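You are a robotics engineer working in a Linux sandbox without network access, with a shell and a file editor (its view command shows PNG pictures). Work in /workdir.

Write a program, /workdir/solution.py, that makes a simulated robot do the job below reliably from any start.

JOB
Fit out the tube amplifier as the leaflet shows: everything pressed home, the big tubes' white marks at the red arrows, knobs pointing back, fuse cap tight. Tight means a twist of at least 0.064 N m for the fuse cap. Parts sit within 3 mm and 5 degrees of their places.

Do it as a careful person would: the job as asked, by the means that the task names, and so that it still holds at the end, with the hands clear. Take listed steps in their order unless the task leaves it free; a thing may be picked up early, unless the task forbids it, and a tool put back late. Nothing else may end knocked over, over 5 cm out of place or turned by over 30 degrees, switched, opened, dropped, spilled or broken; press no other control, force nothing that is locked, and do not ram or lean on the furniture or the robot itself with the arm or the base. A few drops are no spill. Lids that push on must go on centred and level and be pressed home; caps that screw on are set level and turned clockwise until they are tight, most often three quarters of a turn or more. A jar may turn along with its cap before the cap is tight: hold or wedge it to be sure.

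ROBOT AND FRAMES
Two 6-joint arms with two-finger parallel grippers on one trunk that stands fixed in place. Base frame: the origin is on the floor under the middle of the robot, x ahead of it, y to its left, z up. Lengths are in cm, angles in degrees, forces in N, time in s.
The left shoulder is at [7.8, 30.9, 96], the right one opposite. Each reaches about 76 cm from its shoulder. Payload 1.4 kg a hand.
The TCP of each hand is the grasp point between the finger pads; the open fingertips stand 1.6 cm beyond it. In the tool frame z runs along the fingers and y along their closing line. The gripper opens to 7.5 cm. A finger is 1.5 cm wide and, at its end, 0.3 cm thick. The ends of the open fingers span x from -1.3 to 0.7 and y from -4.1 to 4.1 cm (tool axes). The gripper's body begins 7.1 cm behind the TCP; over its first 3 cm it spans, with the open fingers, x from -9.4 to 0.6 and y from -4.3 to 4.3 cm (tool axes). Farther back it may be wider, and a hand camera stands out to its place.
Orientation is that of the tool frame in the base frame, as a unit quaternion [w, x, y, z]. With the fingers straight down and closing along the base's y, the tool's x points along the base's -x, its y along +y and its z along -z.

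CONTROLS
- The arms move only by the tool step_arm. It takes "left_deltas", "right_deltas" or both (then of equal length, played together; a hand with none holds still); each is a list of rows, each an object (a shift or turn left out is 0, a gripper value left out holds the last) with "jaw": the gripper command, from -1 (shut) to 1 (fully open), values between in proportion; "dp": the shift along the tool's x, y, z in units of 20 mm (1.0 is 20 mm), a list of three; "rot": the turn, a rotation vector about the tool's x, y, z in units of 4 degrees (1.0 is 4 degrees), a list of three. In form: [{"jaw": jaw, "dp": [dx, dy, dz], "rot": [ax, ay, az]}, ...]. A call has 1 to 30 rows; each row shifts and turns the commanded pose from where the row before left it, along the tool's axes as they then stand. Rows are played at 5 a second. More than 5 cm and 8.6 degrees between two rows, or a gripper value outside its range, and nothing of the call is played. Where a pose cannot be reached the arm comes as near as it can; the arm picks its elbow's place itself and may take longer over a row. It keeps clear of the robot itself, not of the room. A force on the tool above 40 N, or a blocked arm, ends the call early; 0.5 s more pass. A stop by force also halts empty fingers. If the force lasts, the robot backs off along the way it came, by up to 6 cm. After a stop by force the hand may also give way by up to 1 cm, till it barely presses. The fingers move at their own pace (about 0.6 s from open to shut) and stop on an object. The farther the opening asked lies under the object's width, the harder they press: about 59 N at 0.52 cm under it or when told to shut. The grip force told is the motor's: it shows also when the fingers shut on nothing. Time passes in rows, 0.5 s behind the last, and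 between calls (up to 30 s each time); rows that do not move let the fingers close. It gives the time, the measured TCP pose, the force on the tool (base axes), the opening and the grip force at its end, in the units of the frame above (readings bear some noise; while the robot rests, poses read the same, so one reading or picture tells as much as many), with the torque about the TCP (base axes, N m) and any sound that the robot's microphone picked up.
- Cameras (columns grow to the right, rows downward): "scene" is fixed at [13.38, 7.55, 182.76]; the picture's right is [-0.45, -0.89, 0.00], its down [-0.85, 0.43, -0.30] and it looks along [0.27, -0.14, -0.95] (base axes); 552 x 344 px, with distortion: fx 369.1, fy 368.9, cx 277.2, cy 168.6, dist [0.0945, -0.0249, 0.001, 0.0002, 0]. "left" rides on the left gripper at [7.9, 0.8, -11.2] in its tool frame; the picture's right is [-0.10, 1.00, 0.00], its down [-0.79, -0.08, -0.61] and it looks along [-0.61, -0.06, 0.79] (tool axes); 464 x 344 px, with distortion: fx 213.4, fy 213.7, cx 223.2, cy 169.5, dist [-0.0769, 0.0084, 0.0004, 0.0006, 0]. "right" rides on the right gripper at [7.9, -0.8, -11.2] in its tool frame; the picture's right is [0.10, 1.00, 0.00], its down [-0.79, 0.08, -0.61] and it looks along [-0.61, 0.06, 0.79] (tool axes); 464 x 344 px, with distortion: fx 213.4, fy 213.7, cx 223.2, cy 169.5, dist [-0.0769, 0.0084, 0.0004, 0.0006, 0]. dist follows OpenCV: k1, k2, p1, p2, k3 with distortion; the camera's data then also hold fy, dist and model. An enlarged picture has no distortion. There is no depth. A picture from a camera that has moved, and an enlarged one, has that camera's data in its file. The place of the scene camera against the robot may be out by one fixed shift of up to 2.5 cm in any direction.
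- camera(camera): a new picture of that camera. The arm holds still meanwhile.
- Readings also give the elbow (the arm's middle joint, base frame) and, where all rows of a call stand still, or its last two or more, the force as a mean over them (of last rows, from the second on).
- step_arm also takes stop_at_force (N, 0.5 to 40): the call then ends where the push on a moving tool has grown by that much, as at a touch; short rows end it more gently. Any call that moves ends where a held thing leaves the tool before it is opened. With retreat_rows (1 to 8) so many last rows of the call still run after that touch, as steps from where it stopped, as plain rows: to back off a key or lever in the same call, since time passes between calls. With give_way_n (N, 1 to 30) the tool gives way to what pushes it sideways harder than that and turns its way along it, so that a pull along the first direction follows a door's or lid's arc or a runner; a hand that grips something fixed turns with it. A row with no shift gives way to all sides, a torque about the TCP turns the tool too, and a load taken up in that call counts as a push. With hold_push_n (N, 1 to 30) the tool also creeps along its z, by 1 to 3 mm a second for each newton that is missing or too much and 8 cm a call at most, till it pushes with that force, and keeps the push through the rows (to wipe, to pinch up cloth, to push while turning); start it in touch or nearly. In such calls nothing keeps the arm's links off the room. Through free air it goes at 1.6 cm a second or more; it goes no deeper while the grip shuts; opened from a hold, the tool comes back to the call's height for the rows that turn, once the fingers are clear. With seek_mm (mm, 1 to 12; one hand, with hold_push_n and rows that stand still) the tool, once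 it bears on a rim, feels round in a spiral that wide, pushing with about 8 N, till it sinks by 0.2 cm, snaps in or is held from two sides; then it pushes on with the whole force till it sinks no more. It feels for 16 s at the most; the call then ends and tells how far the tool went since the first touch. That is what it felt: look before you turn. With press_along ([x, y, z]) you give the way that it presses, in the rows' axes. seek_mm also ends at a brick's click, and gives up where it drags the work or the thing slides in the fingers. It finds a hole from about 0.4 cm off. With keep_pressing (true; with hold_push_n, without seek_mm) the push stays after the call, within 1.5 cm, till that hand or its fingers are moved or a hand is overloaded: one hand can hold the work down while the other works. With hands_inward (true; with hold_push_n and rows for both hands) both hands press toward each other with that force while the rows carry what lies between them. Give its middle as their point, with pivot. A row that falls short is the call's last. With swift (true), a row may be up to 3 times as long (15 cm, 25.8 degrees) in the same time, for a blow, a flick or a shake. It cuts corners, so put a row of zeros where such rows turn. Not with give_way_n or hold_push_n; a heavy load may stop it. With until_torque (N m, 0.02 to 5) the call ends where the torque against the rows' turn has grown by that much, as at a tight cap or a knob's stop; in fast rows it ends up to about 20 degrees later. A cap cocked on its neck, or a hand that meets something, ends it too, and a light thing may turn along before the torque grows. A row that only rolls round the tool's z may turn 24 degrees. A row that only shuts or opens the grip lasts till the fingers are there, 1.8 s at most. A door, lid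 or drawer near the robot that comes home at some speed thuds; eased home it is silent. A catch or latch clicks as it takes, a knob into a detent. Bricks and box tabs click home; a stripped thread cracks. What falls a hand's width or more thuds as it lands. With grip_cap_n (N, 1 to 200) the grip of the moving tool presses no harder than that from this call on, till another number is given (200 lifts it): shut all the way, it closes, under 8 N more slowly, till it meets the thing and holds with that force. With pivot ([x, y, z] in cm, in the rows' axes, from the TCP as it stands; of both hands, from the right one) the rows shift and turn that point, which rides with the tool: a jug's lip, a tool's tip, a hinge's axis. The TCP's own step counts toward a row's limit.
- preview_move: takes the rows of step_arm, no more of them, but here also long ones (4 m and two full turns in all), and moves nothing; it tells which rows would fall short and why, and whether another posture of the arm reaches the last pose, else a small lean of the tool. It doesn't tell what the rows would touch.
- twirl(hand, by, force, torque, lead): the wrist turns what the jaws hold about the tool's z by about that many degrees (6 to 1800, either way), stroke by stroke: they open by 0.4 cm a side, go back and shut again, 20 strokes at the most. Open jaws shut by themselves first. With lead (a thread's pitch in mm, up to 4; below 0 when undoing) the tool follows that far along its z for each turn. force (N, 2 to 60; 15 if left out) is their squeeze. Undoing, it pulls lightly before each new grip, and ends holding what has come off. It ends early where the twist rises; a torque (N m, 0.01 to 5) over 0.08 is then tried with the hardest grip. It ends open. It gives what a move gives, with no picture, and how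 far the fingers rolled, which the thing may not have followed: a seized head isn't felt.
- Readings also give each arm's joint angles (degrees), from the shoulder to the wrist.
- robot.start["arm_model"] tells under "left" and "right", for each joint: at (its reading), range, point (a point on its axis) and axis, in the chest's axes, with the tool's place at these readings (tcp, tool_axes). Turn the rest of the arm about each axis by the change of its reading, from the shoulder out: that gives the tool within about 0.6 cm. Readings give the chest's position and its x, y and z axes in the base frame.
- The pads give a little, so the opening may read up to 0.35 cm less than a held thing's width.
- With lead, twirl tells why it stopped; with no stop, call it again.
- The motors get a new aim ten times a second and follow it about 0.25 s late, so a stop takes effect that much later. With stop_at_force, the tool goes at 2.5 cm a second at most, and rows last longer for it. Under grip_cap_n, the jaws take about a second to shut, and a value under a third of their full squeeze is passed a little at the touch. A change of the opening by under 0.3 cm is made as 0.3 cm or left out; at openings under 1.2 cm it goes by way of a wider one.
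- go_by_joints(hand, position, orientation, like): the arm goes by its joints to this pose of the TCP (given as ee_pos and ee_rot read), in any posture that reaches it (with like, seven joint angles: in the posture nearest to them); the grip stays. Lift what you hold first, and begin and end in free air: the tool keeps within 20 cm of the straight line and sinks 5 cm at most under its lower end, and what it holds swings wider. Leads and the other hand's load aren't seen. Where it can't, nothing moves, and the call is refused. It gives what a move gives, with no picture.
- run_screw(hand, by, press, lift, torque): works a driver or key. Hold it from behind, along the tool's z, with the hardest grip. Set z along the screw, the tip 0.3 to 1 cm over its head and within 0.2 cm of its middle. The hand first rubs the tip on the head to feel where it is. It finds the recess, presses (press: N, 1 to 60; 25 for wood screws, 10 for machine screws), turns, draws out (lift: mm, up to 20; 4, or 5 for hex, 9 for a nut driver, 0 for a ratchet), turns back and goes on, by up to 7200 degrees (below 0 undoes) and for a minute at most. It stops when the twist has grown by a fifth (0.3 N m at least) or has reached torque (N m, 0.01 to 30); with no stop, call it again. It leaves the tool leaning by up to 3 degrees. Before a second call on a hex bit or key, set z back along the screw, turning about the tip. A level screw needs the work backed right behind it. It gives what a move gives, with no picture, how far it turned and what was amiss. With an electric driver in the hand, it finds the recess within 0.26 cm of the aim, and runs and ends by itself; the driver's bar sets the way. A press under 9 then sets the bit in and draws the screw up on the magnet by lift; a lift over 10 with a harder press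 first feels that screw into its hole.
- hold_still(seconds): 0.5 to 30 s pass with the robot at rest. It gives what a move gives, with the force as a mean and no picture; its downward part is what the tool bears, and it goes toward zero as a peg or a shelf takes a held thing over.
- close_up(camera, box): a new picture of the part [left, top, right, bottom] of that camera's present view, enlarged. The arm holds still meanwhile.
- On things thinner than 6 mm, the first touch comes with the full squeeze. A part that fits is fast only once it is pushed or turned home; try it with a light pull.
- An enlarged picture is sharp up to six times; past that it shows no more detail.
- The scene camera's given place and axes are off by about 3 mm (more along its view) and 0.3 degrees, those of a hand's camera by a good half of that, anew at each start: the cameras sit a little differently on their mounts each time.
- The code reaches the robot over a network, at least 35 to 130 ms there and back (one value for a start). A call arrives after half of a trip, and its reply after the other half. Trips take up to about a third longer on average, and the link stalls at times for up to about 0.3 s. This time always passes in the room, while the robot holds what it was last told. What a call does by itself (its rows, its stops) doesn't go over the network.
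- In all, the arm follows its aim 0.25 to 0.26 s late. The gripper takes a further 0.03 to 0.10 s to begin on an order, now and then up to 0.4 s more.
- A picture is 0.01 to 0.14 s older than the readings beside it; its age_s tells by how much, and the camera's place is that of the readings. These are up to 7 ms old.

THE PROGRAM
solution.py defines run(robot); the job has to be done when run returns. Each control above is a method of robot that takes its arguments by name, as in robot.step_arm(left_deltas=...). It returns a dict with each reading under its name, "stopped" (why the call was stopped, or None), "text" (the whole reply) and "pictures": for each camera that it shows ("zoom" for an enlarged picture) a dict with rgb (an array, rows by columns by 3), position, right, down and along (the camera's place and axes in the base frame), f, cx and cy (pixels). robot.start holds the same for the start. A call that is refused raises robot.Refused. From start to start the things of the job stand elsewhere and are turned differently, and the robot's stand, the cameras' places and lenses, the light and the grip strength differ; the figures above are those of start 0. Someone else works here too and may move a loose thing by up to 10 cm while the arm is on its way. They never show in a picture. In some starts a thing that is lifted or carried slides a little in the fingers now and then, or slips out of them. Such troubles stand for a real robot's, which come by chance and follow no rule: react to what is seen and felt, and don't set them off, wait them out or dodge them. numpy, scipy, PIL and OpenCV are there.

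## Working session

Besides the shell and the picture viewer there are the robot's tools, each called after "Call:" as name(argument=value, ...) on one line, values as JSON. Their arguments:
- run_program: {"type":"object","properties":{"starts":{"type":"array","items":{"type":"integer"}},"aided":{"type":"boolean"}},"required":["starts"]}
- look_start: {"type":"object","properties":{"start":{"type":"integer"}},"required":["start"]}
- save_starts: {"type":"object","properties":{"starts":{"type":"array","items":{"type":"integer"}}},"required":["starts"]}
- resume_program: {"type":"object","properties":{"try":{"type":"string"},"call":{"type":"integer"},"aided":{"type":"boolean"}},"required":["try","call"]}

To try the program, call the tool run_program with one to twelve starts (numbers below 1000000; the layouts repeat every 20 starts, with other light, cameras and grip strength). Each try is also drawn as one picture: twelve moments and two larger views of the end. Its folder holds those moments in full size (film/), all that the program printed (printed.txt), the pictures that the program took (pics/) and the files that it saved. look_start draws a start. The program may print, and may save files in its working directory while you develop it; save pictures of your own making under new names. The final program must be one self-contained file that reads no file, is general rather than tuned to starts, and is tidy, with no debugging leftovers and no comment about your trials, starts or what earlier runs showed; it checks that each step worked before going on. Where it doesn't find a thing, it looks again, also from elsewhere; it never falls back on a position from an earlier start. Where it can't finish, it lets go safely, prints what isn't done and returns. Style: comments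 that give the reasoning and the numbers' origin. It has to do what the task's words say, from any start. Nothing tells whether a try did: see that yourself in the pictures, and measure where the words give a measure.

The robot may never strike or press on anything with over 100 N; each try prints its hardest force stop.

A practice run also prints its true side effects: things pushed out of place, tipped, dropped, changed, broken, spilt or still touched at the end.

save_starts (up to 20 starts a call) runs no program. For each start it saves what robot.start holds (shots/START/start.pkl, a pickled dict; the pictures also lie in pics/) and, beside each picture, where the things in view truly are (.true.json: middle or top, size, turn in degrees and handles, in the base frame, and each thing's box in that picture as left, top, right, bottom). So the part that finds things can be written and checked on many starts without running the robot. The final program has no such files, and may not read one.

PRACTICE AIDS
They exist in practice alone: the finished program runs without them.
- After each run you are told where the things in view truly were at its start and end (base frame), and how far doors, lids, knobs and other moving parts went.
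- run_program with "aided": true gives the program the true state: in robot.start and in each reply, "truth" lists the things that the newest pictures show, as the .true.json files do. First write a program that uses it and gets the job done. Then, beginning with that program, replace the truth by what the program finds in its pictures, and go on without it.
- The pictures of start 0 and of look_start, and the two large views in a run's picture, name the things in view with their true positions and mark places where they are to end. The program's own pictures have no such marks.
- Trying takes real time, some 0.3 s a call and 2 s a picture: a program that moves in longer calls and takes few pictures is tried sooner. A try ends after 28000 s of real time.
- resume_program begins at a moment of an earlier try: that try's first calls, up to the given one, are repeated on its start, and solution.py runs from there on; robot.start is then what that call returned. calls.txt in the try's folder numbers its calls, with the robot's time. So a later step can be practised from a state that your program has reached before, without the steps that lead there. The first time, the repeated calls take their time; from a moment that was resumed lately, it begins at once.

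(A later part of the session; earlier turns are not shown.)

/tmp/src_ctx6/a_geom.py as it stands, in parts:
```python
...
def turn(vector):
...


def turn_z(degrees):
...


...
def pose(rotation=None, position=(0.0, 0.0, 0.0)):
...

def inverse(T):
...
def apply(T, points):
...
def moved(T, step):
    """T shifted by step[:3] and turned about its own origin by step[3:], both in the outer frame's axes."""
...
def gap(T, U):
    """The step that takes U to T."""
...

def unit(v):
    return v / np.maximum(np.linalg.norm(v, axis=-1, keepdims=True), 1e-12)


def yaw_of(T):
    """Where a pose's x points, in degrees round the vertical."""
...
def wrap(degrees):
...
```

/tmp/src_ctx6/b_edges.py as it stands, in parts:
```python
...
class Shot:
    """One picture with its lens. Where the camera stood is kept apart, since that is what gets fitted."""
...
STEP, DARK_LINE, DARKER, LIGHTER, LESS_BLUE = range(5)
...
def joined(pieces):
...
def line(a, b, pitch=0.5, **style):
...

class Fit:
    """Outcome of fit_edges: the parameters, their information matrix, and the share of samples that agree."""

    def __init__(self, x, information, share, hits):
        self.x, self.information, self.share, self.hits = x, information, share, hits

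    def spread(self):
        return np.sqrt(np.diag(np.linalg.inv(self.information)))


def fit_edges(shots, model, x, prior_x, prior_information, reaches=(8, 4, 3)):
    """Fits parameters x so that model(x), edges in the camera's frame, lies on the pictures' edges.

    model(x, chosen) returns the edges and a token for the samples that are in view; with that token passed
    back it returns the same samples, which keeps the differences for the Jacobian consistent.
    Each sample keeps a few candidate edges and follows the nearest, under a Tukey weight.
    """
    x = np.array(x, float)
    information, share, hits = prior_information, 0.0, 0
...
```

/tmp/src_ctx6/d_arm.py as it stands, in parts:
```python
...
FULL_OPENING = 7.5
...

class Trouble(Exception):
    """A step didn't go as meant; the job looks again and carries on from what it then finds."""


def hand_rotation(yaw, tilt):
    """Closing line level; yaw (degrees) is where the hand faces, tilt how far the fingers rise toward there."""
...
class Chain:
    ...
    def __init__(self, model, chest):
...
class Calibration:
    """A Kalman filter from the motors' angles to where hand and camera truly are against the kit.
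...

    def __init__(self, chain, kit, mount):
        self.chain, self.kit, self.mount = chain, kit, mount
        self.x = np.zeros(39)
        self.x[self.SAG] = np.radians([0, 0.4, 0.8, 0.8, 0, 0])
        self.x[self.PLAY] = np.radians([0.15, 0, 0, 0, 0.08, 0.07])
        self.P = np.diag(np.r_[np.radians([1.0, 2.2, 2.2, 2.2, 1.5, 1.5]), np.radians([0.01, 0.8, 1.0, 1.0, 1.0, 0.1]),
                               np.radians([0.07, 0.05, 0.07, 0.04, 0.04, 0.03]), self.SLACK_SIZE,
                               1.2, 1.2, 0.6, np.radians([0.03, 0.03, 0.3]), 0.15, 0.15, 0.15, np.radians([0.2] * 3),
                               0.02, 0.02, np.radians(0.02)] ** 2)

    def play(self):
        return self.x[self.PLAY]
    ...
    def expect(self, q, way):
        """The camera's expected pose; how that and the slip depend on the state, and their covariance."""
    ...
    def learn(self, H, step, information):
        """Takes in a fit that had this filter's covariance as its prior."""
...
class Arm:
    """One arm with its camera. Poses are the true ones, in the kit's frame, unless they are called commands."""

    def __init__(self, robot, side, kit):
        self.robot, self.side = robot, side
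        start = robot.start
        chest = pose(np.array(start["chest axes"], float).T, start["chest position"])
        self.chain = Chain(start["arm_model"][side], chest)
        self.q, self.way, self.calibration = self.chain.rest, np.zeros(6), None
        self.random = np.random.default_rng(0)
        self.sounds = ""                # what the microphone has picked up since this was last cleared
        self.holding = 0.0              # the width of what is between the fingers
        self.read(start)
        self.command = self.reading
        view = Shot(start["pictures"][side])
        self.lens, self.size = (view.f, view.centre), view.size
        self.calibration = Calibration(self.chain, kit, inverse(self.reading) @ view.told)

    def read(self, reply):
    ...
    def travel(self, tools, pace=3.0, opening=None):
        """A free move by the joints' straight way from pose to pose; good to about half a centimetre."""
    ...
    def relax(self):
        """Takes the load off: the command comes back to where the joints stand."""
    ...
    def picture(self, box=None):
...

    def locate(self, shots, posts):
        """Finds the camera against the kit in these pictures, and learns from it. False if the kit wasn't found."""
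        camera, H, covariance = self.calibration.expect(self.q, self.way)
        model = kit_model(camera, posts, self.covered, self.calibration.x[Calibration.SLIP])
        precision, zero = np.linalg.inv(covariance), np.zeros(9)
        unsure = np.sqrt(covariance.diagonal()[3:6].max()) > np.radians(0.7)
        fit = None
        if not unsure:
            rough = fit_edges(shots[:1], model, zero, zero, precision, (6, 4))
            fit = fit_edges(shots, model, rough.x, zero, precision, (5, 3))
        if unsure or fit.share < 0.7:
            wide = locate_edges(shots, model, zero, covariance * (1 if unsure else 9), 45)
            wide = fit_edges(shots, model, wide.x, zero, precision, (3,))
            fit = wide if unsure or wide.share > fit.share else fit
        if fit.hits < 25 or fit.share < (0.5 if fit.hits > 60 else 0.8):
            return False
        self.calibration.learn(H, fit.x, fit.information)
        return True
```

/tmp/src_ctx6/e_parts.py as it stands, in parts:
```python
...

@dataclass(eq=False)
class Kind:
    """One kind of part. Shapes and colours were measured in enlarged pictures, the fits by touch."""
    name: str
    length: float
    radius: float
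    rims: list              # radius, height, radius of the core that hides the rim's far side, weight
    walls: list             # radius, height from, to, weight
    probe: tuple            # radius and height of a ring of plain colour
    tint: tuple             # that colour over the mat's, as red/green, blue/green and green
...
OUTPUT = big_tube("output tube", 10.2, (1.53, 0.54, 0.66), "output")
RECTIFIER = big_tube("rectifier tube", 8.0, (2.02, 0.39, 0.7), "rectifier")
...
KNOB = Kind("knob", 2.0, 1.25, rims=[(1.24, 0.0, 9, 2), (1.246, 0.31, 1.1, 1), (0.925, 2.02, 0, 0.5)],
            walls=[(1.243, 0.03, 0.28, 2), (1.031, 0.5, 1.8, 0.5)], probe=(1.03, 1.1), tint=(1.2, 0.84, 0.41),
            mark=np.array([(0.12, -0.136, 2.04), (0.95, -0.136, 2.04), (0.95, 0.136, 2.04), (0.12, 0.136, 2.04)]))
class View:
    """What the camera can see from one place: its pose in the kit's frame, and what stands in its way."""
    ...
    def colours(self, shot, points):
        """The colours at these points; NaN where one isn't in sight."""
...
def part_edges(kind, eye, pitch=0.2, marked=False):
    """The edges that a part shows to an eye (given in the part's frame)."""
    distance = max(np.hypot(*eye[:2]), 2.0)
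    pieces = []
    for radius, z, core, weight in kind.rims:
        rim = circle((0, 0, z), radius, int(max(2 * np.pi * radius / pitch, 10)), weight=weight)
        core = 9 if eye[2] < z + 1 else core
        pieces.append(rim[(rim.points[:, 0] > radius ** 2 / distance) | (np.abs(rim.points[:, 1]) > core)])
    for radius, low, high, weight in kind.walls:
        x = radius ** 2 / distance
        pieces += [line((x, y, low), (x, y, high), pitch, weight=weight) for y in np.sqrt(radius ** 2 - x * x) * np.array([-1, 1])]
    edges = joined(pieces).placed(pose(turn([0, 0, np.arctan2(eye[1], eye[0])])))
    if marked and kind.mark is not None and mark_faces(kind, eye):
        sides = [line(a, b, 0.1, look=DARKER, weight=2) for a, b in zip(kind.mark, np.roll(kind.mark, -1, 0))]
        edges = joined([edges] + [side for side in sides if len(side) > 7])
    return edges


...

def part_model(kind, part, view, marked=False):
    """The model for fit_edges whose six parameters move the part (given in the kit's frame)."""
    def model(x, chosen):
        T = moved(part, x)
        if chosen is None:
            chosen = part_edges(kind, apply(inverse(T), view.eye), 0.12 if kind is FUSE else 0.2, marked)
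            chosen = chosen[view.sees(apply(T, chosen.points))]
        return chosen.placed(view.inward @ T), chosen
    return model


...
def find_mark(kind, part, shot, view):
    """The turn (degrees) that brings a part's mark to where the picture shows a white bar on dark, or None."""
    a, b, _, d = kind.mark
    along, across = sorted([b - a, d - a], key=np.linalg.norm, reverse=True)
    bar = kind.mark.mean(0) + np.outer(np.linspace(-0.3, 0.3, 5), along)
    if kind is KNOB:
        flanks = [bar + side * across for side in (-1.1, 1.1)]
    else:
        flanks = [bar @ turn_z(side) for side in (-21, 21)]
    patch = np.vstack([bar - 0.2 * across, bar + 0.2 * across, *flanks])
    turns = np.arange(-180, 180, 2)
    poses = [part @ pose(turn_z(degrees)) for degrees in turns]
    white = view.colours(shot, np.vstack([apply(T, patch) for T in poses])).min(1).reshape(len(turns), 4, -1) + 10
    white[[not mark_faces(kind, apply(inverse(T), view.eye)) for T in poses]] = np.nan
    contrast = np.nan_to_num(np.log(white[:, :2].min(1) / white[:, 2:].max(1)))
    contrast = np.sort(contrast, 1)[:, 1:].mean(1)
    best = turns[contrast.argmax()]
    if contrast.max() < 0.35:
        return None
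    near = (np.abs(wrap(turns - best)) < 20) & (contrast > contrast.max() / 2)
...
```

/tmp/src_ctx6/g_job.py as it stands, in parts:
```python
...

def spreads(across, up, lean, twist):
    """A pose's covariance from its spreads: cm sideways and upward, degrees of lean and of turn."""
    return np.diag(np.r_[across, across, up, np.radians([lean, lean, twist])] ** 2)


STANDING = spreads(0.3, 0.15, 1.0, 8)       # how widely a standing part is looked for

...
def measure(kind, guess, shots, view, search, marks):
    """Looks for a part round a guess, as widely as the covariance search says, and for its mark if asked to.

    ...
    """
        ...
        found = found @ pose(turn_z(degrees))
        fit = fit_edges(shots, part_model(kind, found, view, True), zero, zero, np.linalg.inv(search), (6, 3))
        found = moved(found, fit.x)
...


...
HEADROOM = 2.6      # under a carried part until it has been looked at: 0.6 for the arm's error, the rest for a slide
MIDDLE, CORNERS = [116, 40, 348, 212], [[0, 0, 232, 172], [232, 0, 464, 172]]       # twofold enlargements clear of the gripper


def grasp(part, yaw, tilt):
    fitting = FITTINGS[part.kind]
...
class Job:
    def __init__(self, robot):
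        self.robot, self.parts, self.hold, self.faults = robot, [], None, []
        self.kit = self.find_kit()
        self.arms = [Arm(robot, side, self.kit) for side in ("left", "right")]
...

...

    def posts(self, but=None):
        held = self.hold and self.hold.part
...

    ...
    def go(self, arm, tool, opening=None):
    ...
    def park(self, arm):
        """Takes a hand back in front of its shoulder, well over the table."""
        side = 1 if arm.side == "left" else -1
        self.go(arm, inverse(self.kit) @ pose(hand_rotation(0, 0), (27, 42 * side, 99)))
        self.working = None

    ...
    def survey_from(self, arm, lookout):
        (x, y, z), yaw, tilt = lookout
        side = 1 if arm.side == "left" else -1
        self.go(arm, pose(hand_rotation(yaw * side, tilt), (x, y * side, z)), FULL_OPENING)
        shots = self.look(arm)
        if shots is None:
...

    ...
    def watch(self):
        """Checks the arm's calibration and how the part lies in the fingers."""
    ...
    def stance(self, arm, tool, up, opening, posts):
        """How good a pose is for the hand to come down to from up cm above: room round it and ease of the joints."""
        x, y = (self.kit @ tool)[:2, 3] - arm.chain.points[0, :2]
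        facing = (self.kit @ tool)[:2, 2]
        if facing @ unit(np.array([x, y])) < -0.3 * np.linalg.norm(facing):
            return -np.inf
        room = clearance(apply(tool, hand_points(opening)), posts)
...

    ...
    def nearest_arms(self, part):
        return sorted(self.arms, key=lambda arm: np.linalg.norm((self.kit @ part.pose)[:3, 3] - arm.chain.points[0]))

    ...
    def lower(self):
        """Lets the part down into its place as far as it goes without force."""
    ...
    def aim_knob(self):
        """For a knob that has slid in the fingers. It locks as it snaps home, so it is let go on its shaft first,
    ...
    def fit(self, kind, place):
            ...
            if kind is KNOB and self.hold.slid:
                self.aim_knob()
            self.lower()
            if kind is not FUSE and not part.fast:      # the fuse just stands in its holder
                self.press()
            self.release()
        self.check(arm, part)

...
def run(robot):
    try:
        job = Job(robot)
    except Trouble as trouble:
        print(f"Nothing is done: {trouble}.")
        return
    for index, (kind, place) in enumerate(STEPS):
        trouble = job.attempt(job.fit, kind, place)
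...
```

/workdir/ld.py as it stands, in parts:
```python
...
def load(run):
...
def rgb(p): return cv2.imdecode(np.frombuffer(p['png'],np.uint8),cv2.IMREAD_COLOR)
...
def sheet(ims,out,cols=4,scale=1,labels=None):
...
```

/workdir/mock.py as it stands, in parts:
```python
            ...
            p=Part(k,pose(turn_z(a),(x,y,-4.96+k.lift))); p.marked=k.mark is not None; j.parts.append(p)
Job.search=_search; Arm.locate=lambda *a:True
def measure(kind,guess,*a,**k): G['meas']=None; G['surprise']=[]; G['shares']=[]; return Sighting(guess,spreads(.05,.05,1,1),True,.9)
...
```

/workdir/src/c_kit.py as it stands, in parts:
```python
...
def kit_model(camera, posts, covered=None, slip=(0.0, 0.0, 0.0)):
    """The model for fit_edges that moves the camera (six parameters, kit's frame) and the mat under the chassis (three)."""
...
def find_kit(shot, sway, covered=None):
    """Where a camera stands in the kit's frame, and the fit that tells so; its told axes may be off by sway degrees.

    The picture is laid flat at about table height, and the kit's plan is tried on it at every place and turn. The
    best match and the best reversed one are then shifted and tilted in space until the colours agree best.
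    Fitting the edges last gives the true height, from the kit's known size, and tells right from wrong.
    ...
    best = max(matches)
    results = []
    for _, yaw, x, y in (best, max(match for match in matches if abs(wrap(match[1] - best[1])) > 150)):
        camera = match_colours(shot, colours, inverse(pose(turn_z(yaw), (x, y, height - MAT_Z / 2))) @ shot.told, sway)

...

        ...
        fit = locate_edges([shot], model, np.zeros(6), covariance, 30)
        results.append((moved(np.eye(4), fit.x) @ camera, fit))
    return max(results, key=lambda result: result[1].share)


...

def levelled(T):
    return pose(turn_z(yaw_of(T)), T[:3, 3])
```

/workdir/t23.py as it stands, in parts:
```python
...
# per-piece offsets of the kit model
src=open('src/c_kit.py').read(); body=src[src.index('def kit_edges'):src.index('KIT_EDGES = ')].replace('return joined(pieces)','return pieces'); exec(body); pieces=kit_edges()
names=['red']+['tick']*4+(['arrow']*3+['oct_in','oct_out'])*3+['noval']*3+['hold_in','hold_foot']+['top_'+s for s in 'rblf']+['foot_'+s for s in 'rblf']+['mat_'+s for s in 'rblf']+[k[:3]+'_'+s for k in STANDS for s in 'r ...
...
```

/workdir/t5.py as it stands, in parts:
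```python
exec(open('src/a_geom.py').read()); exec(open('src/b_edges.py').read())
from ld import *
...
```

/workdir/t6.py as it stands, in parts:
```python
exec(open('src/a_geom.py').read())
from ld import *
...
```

```bash
cd /workdir && python3 - <<'E'
s=open('src/d_arm.py').read()
s=s.replace('''    def __init__(self, chain, kit, mount):
        self.chain, self.kit, self.mount = chain, kit, mount
''','''    def __init__(self, chain, mount):
        self.chain, self.mount = chain, mount
        self.kit = np.eye(4)        # until the kit is placed, poses are in the base frame
''')
s=s.replace('''                               1.2, 1.2, 0.6, np.radians([0.03, 0.03, 0.3]), 0.15, 0.15, 0.15, np.radians([0.2] * 3),
                               0.02, 0.02, np.radians(0.02)] ** 2)

''','''                               np.zeros(6), 0.15, 0.15, 0.15, np.radians([0.2] * 3), 0.02, 0.02, np.radians(0.02)] ** 2)

    def place(self, kit, across, up, twist):
        """Takes the kit to stand level at this pose, with spreads of cm sideways and upward and of degrees of turn."""
        self.kit = pose(turn_z(yaw_of(kit)), kit[:3, 3])
        self.P[self.KIT, self.KIT] = spreads(across, up, 0.03, twist)

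''')
s=s.replace("def __init__(self, robot, side, kit):\n        self.robot, self.side = robot, side\n","def __init__(self, robot, side):\n        self.robot, self.side = robot, side\n        self.outward = 1 if side == \"left\" else -1\n")
s=s.replace("Calibration(self.chain, kit, inverse(self.reading) @ view.told)","Calibration(self.chain, inverse(self.reading) @ view.told)")
s=s.replace('''    def locate(self, shots, posts):''','''    def mirrored(self, place, yaw, tilt):
        """A pose that is given for the left hand, for this one."""
        return pose(hand_rotation(yaw * self.outward, tilt), np.multiply(place, (1, self.outward, 1)))

    def find_kit(self):
        """Finds the kit with the hand's own camera, from about the height that the hands start at."""
        for place, yaw in (((36, 28, 104), -25), ((41, 17, 104), -10), ((30, 17, 102), -15), ((34, 42, 101), -35)):
            self.travel([self.mirrored(place, yaw, 30)], opening=FULL_OPENING)
            shot = self.picture()
            found = find_kit(shot, 3, self.covered)
            if found is not None:
                self.calibration.place(self.camera() @ inverse(found), 2.0, 2.0, 3)
                camera, H, covariance = self.calibration.expect(self.q, self.way)
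                guess, model = np.r_[gap(found, camera), 0, 0, 0], kit_model(camera, [], self.covered)
                fit = fit_edges([shot, self.picture(MIDDLE)], model, guess, np.zeros(9), np.linalg.inv(covariance), (5, 3))
                return self.calibration.learn(H, fit.x, fit.information)
        raise Trouble("the amplifier isn't to be seen")

    def locate(self, shots, posts):''')
s=s.replace('''

class Trouble(Exception):''','''MIDDLE, CORNERS = [116, 40, 348, 212], [[0, 0, 232, 172], [232, 0, 464, 172]]       # twofold enlargements clear of the gripper


class Trouble(Exception):''',1)
open('src/d_arm.py','w').write(s)

s=open('src/g_job.py').read()
sp='''def spreads(across, up, lean, twist):
    """A pose's covariance from its spreads: cm sideways and upward, degrees of lean and of turn."""
    return np.diag(np.r_[across, across, up, np.radians([lean, lean, twist])] ** 2)


'''
s=s.replace(sp,'')
s=s.replace('MIDDLE, CORNERS = [116, 40, 348, 212], [[0, 0, 232, 172], [232, 0, 464, 172]]       # twofold enlargements clear of the gripper\n','')
i,j=s.index('        self.kit = self.find_kit()'),s.index('    def posts(self, but=None)')
s=s[:i]+'''        self.arms, self.working = [Arm(robot, side) for side in ("left", "right")], None

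    def find_kit(self):
        """By the scene camera; by each hand's own where an arm hides the kit from it, or it stands too far off."""
        shot = Shot(self.robot.start["pictures"]["scene"])
        camera = find_kit(shot, 0.3)
        for arm in self.arms:
            if camera is None:
                arm.find_kit()
                self.park(arm)
            else:       # the scene camera's place is up to 2.5 cm out
                arm.calibration.place(shot.told @ inverse(camera), 1.2, 0.6, 0.3)

'''+s[j:]
s=s.replace('''        side = 1 if arm.side == "left" else -1
        self.go(arm, inverse(self.kit) @ pose(hand_rotation(0, 0), (27, 42 * side, 99)))
''','''        self.go(arm, inverse(arm.calibration.kit) @ arm.mirrored((27, 42, 99), 0, 0))
''')
s=s.replace('''        (x, y, z), yaw, tilt = lookout
        side = 1 if arm.side == "left" else -1
        self.go(arm, pose(hand_rotation(yaw * side, tilt), (x, y * side, z)), FULL_OPENING)
''','''        self.go(arm, arm.mirrored(*lookout), FULL_OPENING)
''')
s=s.replace('''        x, y = (self.kit @ tool)[:2, 3] - arm.chain.points[0, :2]
        facing = (self.kit @ tool)[:2, 2]
        if facing @ unit(np.array([x, y])) < -0.3 * np.linalg.norm(facing):
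''','''        facing, place = (arm.calibration.kit @ tool)[:2, 2:].T
        if unit(facing) @ unit(place - arm.chain.points[0, :2]) < -0.3:      # the fingers would point back at the shoulder
''')
s=s.replace("(self.kit @ part.pose)","(arm.calibration.kit @ part.pose)")
s=s.replace('''    try:
        job = Job(robot)
    except Trouble as trouble:
''','''    job = Job(robot)
    try:
        job.find_kit()
    except (Trouble, robot.Refused) as trouble:
''')
open('src/g_job.py','w').write(s)

s=open('src/a_geom.py').read()
s=s.replace('def unit(v):',sp+'def unit(v):')
open('src/a_geom.py','w').write(s)

s=open('src/c_kit.py').read()
s=s[:s.index('\n\ndef levelled')]
s=s.replace('''"""Where a camera stands in the kit's frame, and the fit that tells so; its told axes may be off by sway degrees.''','''"""Where a camera stands in the kit's frame, or None; its told axes may be off by sway degrees.''')
s=s.replace('''        results.append((moved(np.eye(4), fit.x) @ camera, fit))
    return max(results, key=lambda result: result[1].share)
''','''        if fit.share > 0.55 and fit.hits > 200:      # chance alone makes up to 0.4 of the edges agree
            return moved(np.eye(4), fit.x) @ camera
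    return None
''').replace("    results = []\n","")
s=s.replace('''best match and the best reversed one are then shifted and tilted in space until the colours agree best.''','''best match, else the best reversed one, is then shifted and tilted in space until the colours agree best.''')
open('src/c_kit.py','w').write(s)
E
grep -n "self.kit" src/g_job.py; W=190 ./tv.sh 026_start28 0 200 | sed -n 1,200p | grep -n -v "^ *[0-9.]* inspect" | tail -32
```

```text
41: 47.3 look True sh 0.68/340 inn [-0.1 -0.02 0.05 -0.08 0.16 0.01]
43: 49.1 taken 2.98 inside [ 3.12 -0.08 3.5 ]
44: 57.0 look True sh 0.93/353 inn [ 0.34 0.14 -0.27 0.59 -0.05 -0.08]
45: 57.0 watch sh 0.77/223 [1.9] - [0.33 0.46 3.55] y179.8 t3.0 err [ 0.1 0.04 -0.1 ] yaw 1.8 tilt 3
46: 63.2 watch sh 0.76/216 [0.77, 0.76] [3.8] - [-0.43 0.03 1.74] y179.9 t4.1 err [ 0.08 -0.08 -0.11] yaw -4.1 tilt 5
47: 68.5 land [-0.02 -0.13 1.3 ] F [-0.6 0.6 0. ]
48: 69.7 aim [ 0.01 -0.19 0.6 ] F [ 0.8 -2.1 0.3]
49: 72.4 aim [-0.06 -0.14 -0.12] F [ 1.7 -0.7 7.3]
50: 73.8 aim [-0.1 -0.11 -0.22] F [ 2. -0.3 7.7]
51: 78.2 !! 90 None snap 26
52: 79.8 aim [ 0.2 -0.93 -0.22] F [-2.9 5.1 13.6]
53: 83.3 bore [ 0.15 -0.89 -0.09] F [ 3.3 0.6 -0.4]
54: 83.3 pressed True slip [ 0.01 -0.05 0.01]
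55: 84.9 aim [ 0.34 -1.09 0.02] F [ 4.8 -0.9 2. ]
56: 89.9 RESYNC [ 0.03 2.93 -8.89 6.55 -0.36 0.07]
58: 89.9 ===== output tube (0.0, 6.5) call 101
59: 89.9 choose ('[-12.46 22.45 -4.68] y130.1 t0.4', 'left', (-80, 45, 180.0))
60: 98.1 RESYNC [-0.36 -0.63 1.68 -1.53 -0.16 0.03]
63: 111.1 taken 3.04 inside [3.19 0.07 3.28]
64: 119.3 watch sh 0.79/270 [1.5] M [-0.17 6.79 4.11] y178.4 t0.5 err [-0.03 -0. -0.03] yaw -0.6 tilt 1
65: 125.7 watch sh 0.79/264 [1.4] M [-0.02 6.71 1.93] y-179.9 t0.4 err [-0.01 -0.01 -0.01] yaw 0.1 tilt 1
66: 130.6 land [-0.04 -0.01 1.11] F [-1.5 0.4 0.8]
67: 131.8 aim [-0.13 0.01 0.2 ] F [ 0. -0.5 2.1]
68: 134.4 aim [-0.12 0.05 0.04] F [ 1.7 -0.4 9. ]
69: 135.8 aim [-0.12 0.06 0.02] F [-0.4 0.4 7.5]
70: 140.3 !! 134 None snap 26
71: 141.9 aim [ 0.37 -0.32 -0.16] F [-14.4 6.7 19.4]
72: 145.5 bore [ 0.31 -0.29 0.04] F [-1.7 0.5 -0.6]
73: 145.5 pressed True slip [0.03 0. 0.03]
74: 147.1 aim [ 0.48 -0.45 0.14] F [ 1.7 -0.9 2.1]
75: 151.6 RESYNC [ 0.23 1.7 -5.97 4.71 -0.03 0.15]
77: 151.6 END calls 145 pics 94 cpu 35
```

```bash
cd /workdir && cat > t37.py <<'E'
import sys,pickle,numpy as np,cv2,glob,os,time
exec(''.join(open(f).read() for f in sorted(glob.glob('src/[a-z]_*.py'))))
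from ld import load,rgb,sheet
np.set_printoptions(precision=1,suppress=True)
if not os.path.exists('/tmp/tw.pkl'):
    D=[]
    for r in sorted(os.listdir('runs')):
        if r[:3] not in('024','025','026'): continue
        L=load(r); truth=None
        for j,(n,k,o) in enumerate(L):
            if isinstance(o.get('truth'),list): truth=o['truth']
            if n=='note' and k.get('tag')=='watch' and k['kind'] in('output tube','rectifier tube'):
                P=[L[i][2]['pictures'].get('zoom') for i in(j-2,j-1)]
                kind=OUTPUT if k['kind'][0]=='o' else RECTIFIER; c=apply(k['pose'],[0,0,kind.length/2])+[58,0,80.36]
                t=min([t for t in truth if t['name']==k['kind']],key=lambda t:np.linalg.norm(t['centre']-c),default=None)
                if t and np.linalg.norm(t['centre']-c)<1: D.append((r,k,P,t))
    pickle.dump(D,open('/tmp/tw.pkl','wb'))
D=pickle.load(open('/tmp/tw.pkl','rb')); ims=[]; rows=[]
for r,k,P,t in D:
    kind=OUTPUT if k['kind'][0]=='o' else RECTIFIER; shots=[Shot(dict(p,rgb=rgb(p))) for p in P]; view=View(k['camera'],k['posts'])
    seen=measure(kind,k['pose'],shots,view,spreads(.3,.3,3,6),True)
    side=np.degrees(np.arctan2(*apply(inverse(k['pose']),view.eye)[1::-1]))
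    e=wrap(yaw_of(seen.pose)-t['yaw']-270) if seen and seen.marked else np.nan
    rows.append((side,e,wrap(yaw_of(k['pose'])-t['yaw']-270)))
    if not abs(e)<2.5: ims.append((shots[-1].rgb.astype(np.uint8)[::-1,::-1],'%s %.0f side %.0f e %.1f'%(r,k['clock'],side,e)))
rows=np.array(rows); a=np.abs(rows[:,0])
for lo,hi in((0,20),(20,35),(35,45),(45,55),(55,65),(65,180)):
    m=rows[(a>=lo)&(a<hi)]
    if len(m): print(lo,hi,len(m),'unread',np.isnan(m[:,1]).sum(),'err mean %.1f sd %.1f max %.1f'%(np.nanmean(m[:,1]*np.sign(m[:,0])),np.nanstd(m[:,1]),np.nanmax(np.abs(m[:,1]))),'| held sd %.1f max %.1f'%(m[:,2].std(),np.abs(m[:,2]).max()))
print(len(ims))
if ims: sheet([i for i,_ in ims[:12]],'v/a.png',4,.8,[l for _,l in ims])
E
OMP_NUM_THREADS=1 python3 t37.py 2>&1 | grep -v Warn
```

```text
0 20 3 unread 0 err mean 0.4 sd 0.4 max 0.9 | held sd 0.4 max 1.0
20 35 53 unread 0 err mean -0.1 sd 0.7 max 1.9 | held sd 0.6 max 1.8
35 45 8 unread 0 err mean -0.4 sd 0.3 max 0.8 | held sd 0.3 max 0.7
45 55 20 unread 11 err mean -0.9 sd 0.7 max 1.7 | held sd 1.2 max 4.1
55 65 18 unread 16 err mean 0.3 sd 0.0 max 0.3 | held sd 0.6 max 1.4
27
```

View /workdir/v/a.png

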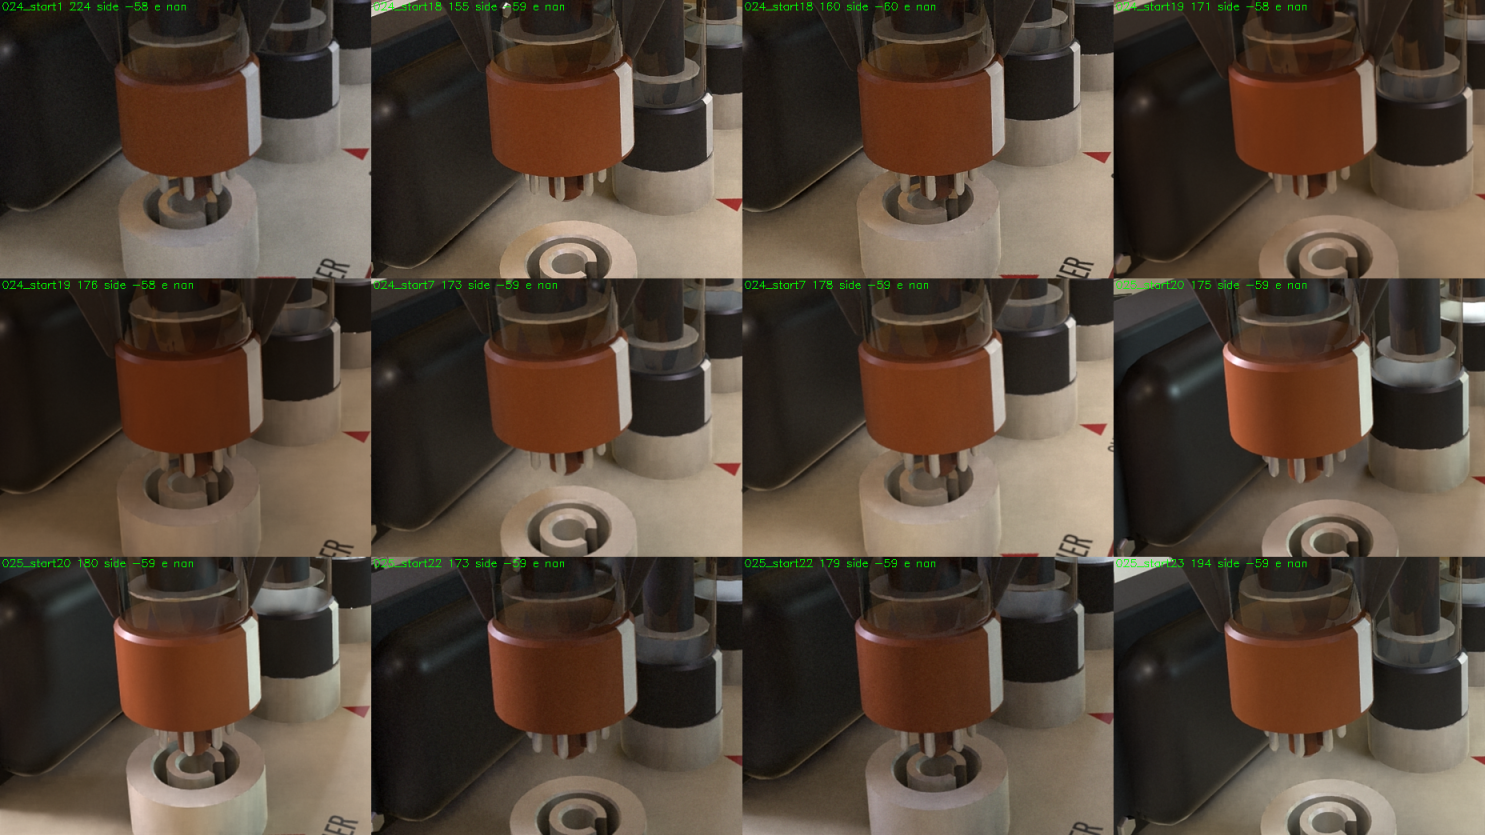

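```bash
cd /workdir && python3 - <<'E'
s=open('src/e_parts.py').read()
i,j=s.index('    if marked and kind.mark is not None and mark_faces'),s.index('def part_model')
s=s[:i]+'''    if marked and kind.mark is not None:
        sides = [line(a, b, 0.1, look=DARKER, weight=2) for a, b in zip(kind.mark, np.roll(kind.mark, -1, 0))]
        edges = joined([edges] + [side[faces(kind, side.points, eye, 70)] for side in sides if len(side) > 7])
    return edges


def faces(kind, points, eye, degrees):
    """Which points on or by a mark face the eye: on a knob's top at all, on a tube's side to within so many degrees."""
    sight = unit(eye - points)
    if kind is KNOB:
        return sight[:, 2] > 0.06
    return (unit(points[:, :2]) * unit(sight[:, :2])).sum(1) > np.cos(np.radians(degrees))


'''+s[j:]
i,j=s.index('    white = view.colours(shot, np.vstack([apply(T, patch)'),s.index('    contrast = np.sort(contrast, 1)')
s=s[:i]+'''    white = view.colours(shot, np.vstack([apply(T, patch) for T in poses])).min(1).reshape(len(turns), 4, -1) + 10
    for shown, T in zip(white, poses):      # close to a tube's outline, the far flank is mixed with what lies behind
        eye = apply(inverse(T), view.eye)
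        shown[~np.r_[faces(kind, patch[:10], eye, 77), faces(kind, patch[10:], eye, 68)].reshape(4, -1)] = np.nan
    flank = (np.maximum if kind is KNOB else np.fmax)(white[:, 2], white[:, 3])
    contrast = np.nan_to_num(np.log(white[:, :2].min(1) / flank))
'''+s[j:]
open('src/e_parts.py','w').write(s)
s=open('src/g_job.py').read()
s=s.replace("np.linalg.inv(search), (6, 3))","np.linalg.inv(search), (8, 5, 3))")
open('src/g_job.py','w').write(s)
E
OMP_NUM_THREADS=1 python3 t37.py 2>&1 | grep -v Warn
cat > t38.py <<'E'
import sys,pickle,numpy as np,cv2,glob,os,time
src=''.join(open(f).read() for f in sorted(glob.glob('src/[a-z]_*.py')))
src=src.replace("    best = turns[contrast.argmax()]\n","    best = turns[contrast.argmax()]; CC.append((contrast[np.abs(turns)<10].max(),contrast[np.abs(turns)>30].max()))\n"); CC=[]
exec(src)
from ld import load,rgb,sheet
if not os.path.exists('/tmp/ti.pkl'):
    D=[]
    for r in sorted(os.listdir('runs')):
        if r[:3] not in('024','025','026'): continue
        L=load(r)
        for j,(n,k,o) in enumerate(L):
            if n=='note' and k.get('tag') in('watch','inspect') and k['kind'] in('output tube','rectifier tube') and k.get('ok',1): D.append((r,k,L[j-1][2]['pictures'].get('zoom')))
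    pickle.dump(D,open('/tmp/ti.pkl','wb'))
D=pickle.load(open('/tmp/ti.pkl','rb')); rows=[]
for r,k,p in D:
    kind=OUTPUT if k['kind'][0]=='o' else RECTIFIER; shot=Shot(dict(p,rgb=rgb(p))); view=View(k['camera'],k['posts'])
    fit=fit_edges([shot],part_model(kind,k['pose'],view),np.zeros(6),np.zeros(6),np.linalg.inv(STANDING),(10,5,3))
    find_mark(kind,moved(k['pose'],fit.x),shot,view)
    rows.append((abs(np.degrees(np.arctan2(*apply(inverse(k['pose']),view.eye)[1::-1]))),*CC[-1]))
R=np.array(rows)
for lo,hi in((0,35),(35,50),(50,58),(58,64),(64,70),(70,180)):
    m=R[(R[:,0]>=lo)&(R[:,0]<hi)]
    if len(m): print(lo,hi,len(m),'true',np.percentile(m[:,1],[0,5,25,50]).round(2),'false',np.percentile(m[:,2],[50,90,99,100]).round(2))
E
OMP_NUM_THREADS=1 python3 t38.py 2>&1 | grep -v Warn
```

```text
0 20 3 unread 0 err mean 0.4 sd 0.4 max 0.9 | held sd 0.4 max 1.0
20 35 53 unread 0 err mean -0.1 sd 0.7 max 2.0 | held sd 0.6 max 1.8
35 45 8 unread 0 err mean -0.4 sd 0.3 max 0.8 | held sd 0.3 max 0.7
45 55 20 unread 0 err mean -1.7 sd 0.8 max 2.8 | held sd 1.2 max 4.1
55 65 18 unread 0 err mean -0.8 sd 0.4 max 1.5 | held sd 0.6 max 1.4
2
0 35 298 true [-0.28  0.25  1.12  1.27] false [0.28 0.45 0.64 0.84]
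35 50 22 true [1.17 1.34 1.41 1.47] false [0.21 0.31 0.36 0.36]
50 58 67 true [1.25 1.34 1.4  1.47] false [0.23 0.35 0.43 0.44]
58 64 39 true [1.15 1.27 1.36 1.47] false [0.24 0.39 0.42 0.42]
70 180 45 true [0. 0. 0. 0.] false [0.35 1.2  1.34 1.39]
```

```bash
cd /workdir && cat >> t38.py <<'E'
ims=[(rgb(p)[::-1,::-1],'%s %.0f s%.0f %.2f %.2f'%(r,k['clock'],*x)) for (r,k,p),x in zip(D,rows) if .5<max(x[1:])<1.05]
print(len(ims), sum(max(x[1:])<=.5 for x in rows)); sheet([i for i,_ in ims[:12]],'v/a.png',4,.7,[l for _,l in ims])
E
OMP_NUM_THREADS=1 python3 t38.py 2>&1 | grep -v Warn | tail -1
for x in 1.625 1.66 1.7; do for lim in 70 62; do echo == $x $lim; sed "s/(1.625,/($x,/g; s/eye, 70)\]/eye, $lim)]/" src/e_parts.py > /tmp/e_parts.py; sed "s#open(f).read() for f#open(f.replace('src/e_','/tmp/e_')).read() for f#; s#^if ims.*##" t37.py > /tmp/t37.py; PYTHONPATH=. OMP_NUM_THREADS=1 python3 /tmp/t37.py 2>&1 | grep unread | cut -d'|' -f1; done; done
```

```text
42 44
== 1.625 70
== 1.625 62
== 1.66 70
== 1.66 62
== 1.7 70
== 1.7 62
```

View /workdir/v/a.png

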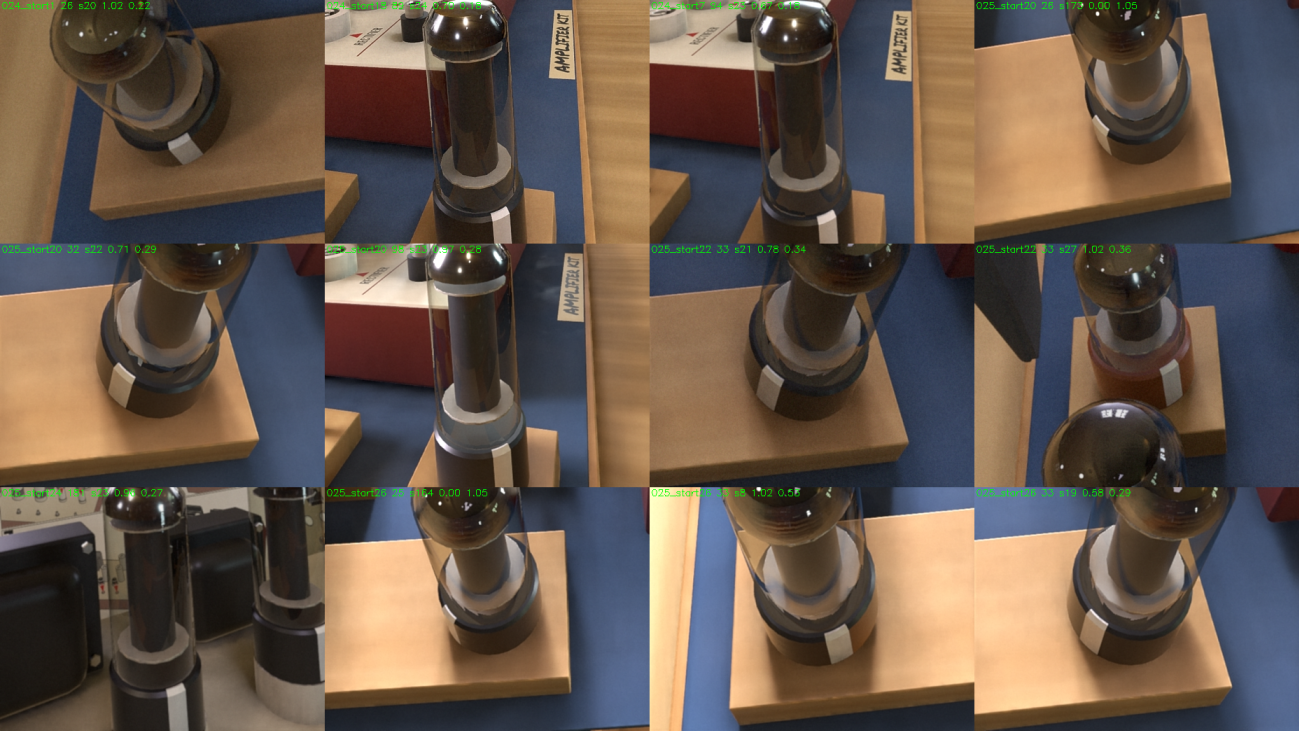

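```bash
cd /workdir && sed -i 's/    if contrast.max() < 0.35:/    if contrast.max() < (0.35 if kind is KNOB else 0.65):       # glints on a tube reach 0.45, its mark mostly 1.2/' src/e_parts.py
for x in 1.625 1.67; do for lim in 70 60; do echo == $x $lim; sed "s/(1.625,/($x,/g; s/eye, 70)\]/eye, $lim)]/" src/e_parts.py > /tmp/e_parts.py; sed "s#open(f).read() for f#open(f.replace('src/e_','/tmp/e_')).read() for f#; s#^if ims.*##" t37.py > v/t37.py; PYTHONPATH=. OMP_NUM_THREADS=1 python3 v/t37.py 2>&1 | grep -v Warn | cut -d'|' -f1 | tail -6; done; done
```

```text
== 1.625 70
Traceback (most recent call last):
  File "/workdir/v/t37.py", line 1, in <module>
    import sys,pickle,numpy as np,cv2,glob,os,time
ModuleNotFoundError: No module named 'cv2'
== 1.625 60
Traceback (most recent call last):
  File "/workdir/v/t37.py", line 1, in <module>
    import sys,pickle,numpy as np,cv2,glob,os,time
ModuleNotFoundError: No module named 'cv2'
== 1.67 70
Traceback (most recent call last):
  File "/workdir/v/t37.py", line 1, in <module>
    import sys,pickle,numpy as np,cv2,glob,os,time
ModuleNotFoundError: No module named 'cv2'
== 1.67 60
Traceback (most recent call last):
  File "/workdir/v/t37.py", line 1, in <module>
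    import sys,pickle,numpy as np,cv2,glob,os,time
ModuleNotFoundError: No module named 'cv2'
```

```bash
cd /workdir && grep -n "contrast.max() <" src/e_parts.py; rm -f v/t37.py
sed "s#open(f).read() for f#open(f.replace('src/e_','/tmp/e_')).read() for f#; s#^if ims.*##" t37.py > t39.py
for x in 1.625 1.67; do for lim in 70 60; do echo == $x $lim; sed "s/(1.625,/($x,/g; s/eye, 70)\]/eye, $lim)]/" src/e_parts.py > /tmp/e_parts.py; OMP_NUM_THREADS=1 python3 t39.py 2>&1 | grep -v Warn | cut -d'|' -f1 | tail -6; done; done
```

```text
191:    if contrast.max() < (0.35 if kind is KNOB else 0.65):       # glints on a tube reach 0.45, its mark mostly 1.2
== 1.625 70
0 20 3 unread 0 err mean 0.4 sd 0.4 max 0.9 
20 35 53 unread 0 err mean -0.1 sd 0.7 max 2.0 
35 45 8 unread 0 err mean -0.4 sd 0.3 max 0.8 
45 55 20 unread 0 err mean -1.7 sd 0.8 max 2.8 
55 65 18 unread 0 err mean -0.8 sd 0.4 max 1.5 
2
== 1.625 60
0 20 3 unread 0 err mean 0.4 sd 0.4 max 0.9 
20 35 53 unread 0 err mean -0.1 sd 0.7 max 2.0 
35 45 8 unread 0 err mean -0.4 sd 0.3 max 0.8 
45 55 20 unread 0 err mean -1.7 sd 0.8 max 2.8 
55 65 18 unread 0 err mean -0.8 sd 0.4 max 1.5 
2
== 1.67 70
0 20 3 unread 0 err mean 0.9 sd 0.4 max 1.5 
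20 35 53 unread 0 err mean 0.6 sd 0.7 max 1.8 
35 45 8 unread 0 err mean 1.0 sd 0.3 max 1.5 
45 55 20 unread 0 err mean 0.2 sd 0.6 max 1.8 
55 65 18 unread 0 err mean 1.5 sd 0.3 max 2.0 
0
== 1.67 60
0 20 3 unread 0 err mean 0.9 sd 0.4 max 1.5 
20 35 53 unread 0 err mean 0.6 sd 0.7 max 1.8 
35 45 8 unread 0 err mean 1.0 sd 0.3 max 1.5 
45 55 20 unread 0 err mean 0.3 sd 0.8 max 2.1 
55 65 18 unread 0 err mean 1.5 sd 0.3 max 2.0 
0
```

```bash
cd /workdir && sed -i 's/(1.625,/(1.645,/g' src/e_parts.py && python3 - <<'E'
s=open('src/b_edges.py').read()
i,j=s.index('class Fit:'),s.index('def fit_edges')
s=s[:i]+'''@dataclass
class Fit:
    x: np.ndarray               # the parameters
    information: np.ndarray     # the inverse of their covariance
    share: float                # the share of the samples that lie on an edge
    hits: int                   # and their number


'''+s[j:]
open('src/b_edges.py','w').write(s)
s=open('src/g_job.py').read()
s=s.replace('''                self.aim_knob()
            self.lower()
''','''                self.aim_knob()
            if kind in (OUTPUT, RECTIFIER):     # the shaking may have rolled it by some degrees, and once home it is locked
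                arm.relax()
                self.watch()
            self.lower()
''')
open('src/g_job.py','w').write(s)
E
grep -c SLID runs/02[456]*/trace.txt | grep -v ":0"; awk 'length>130' src/*.py | wc -l; awk 'length>120' src/*.py | wc -l
sed -i 's/^Job.search=_search; Arm.locate=lambda \*a:True/Job.search=_search; Arm.locate=lambda *a:True\nif len(sys.argv)>2:\n    def find_kit(shot,sway,covered=None): return None if sway<1 else inverse(pose(None,(58,0,80.46)))@M["r"].cam\n    _pic=Arm.picture\n    def _p(a,box=None): M["r"]=a; a.cam=a.calibration.kit@a.camera(); return _pic(a,box)\n    Arm.picture=_p/' mock.py
./build.sh x1.py && (OMP_NUM_THREADS=1 timeout 550 python3 mock.py 32 hand; grep -c . /tmp/mock/trace.txt; grep "TROUBLE\|Trace\|END" /tmp/mock/trace.txt)
```

```text
runs/026_start36/trace.txt:3
6
45
All parts are home and the fuse cap is tight.
mock time 130.58748388290405
352
 840.5 END calls 607 pics 322 cpu 130
```

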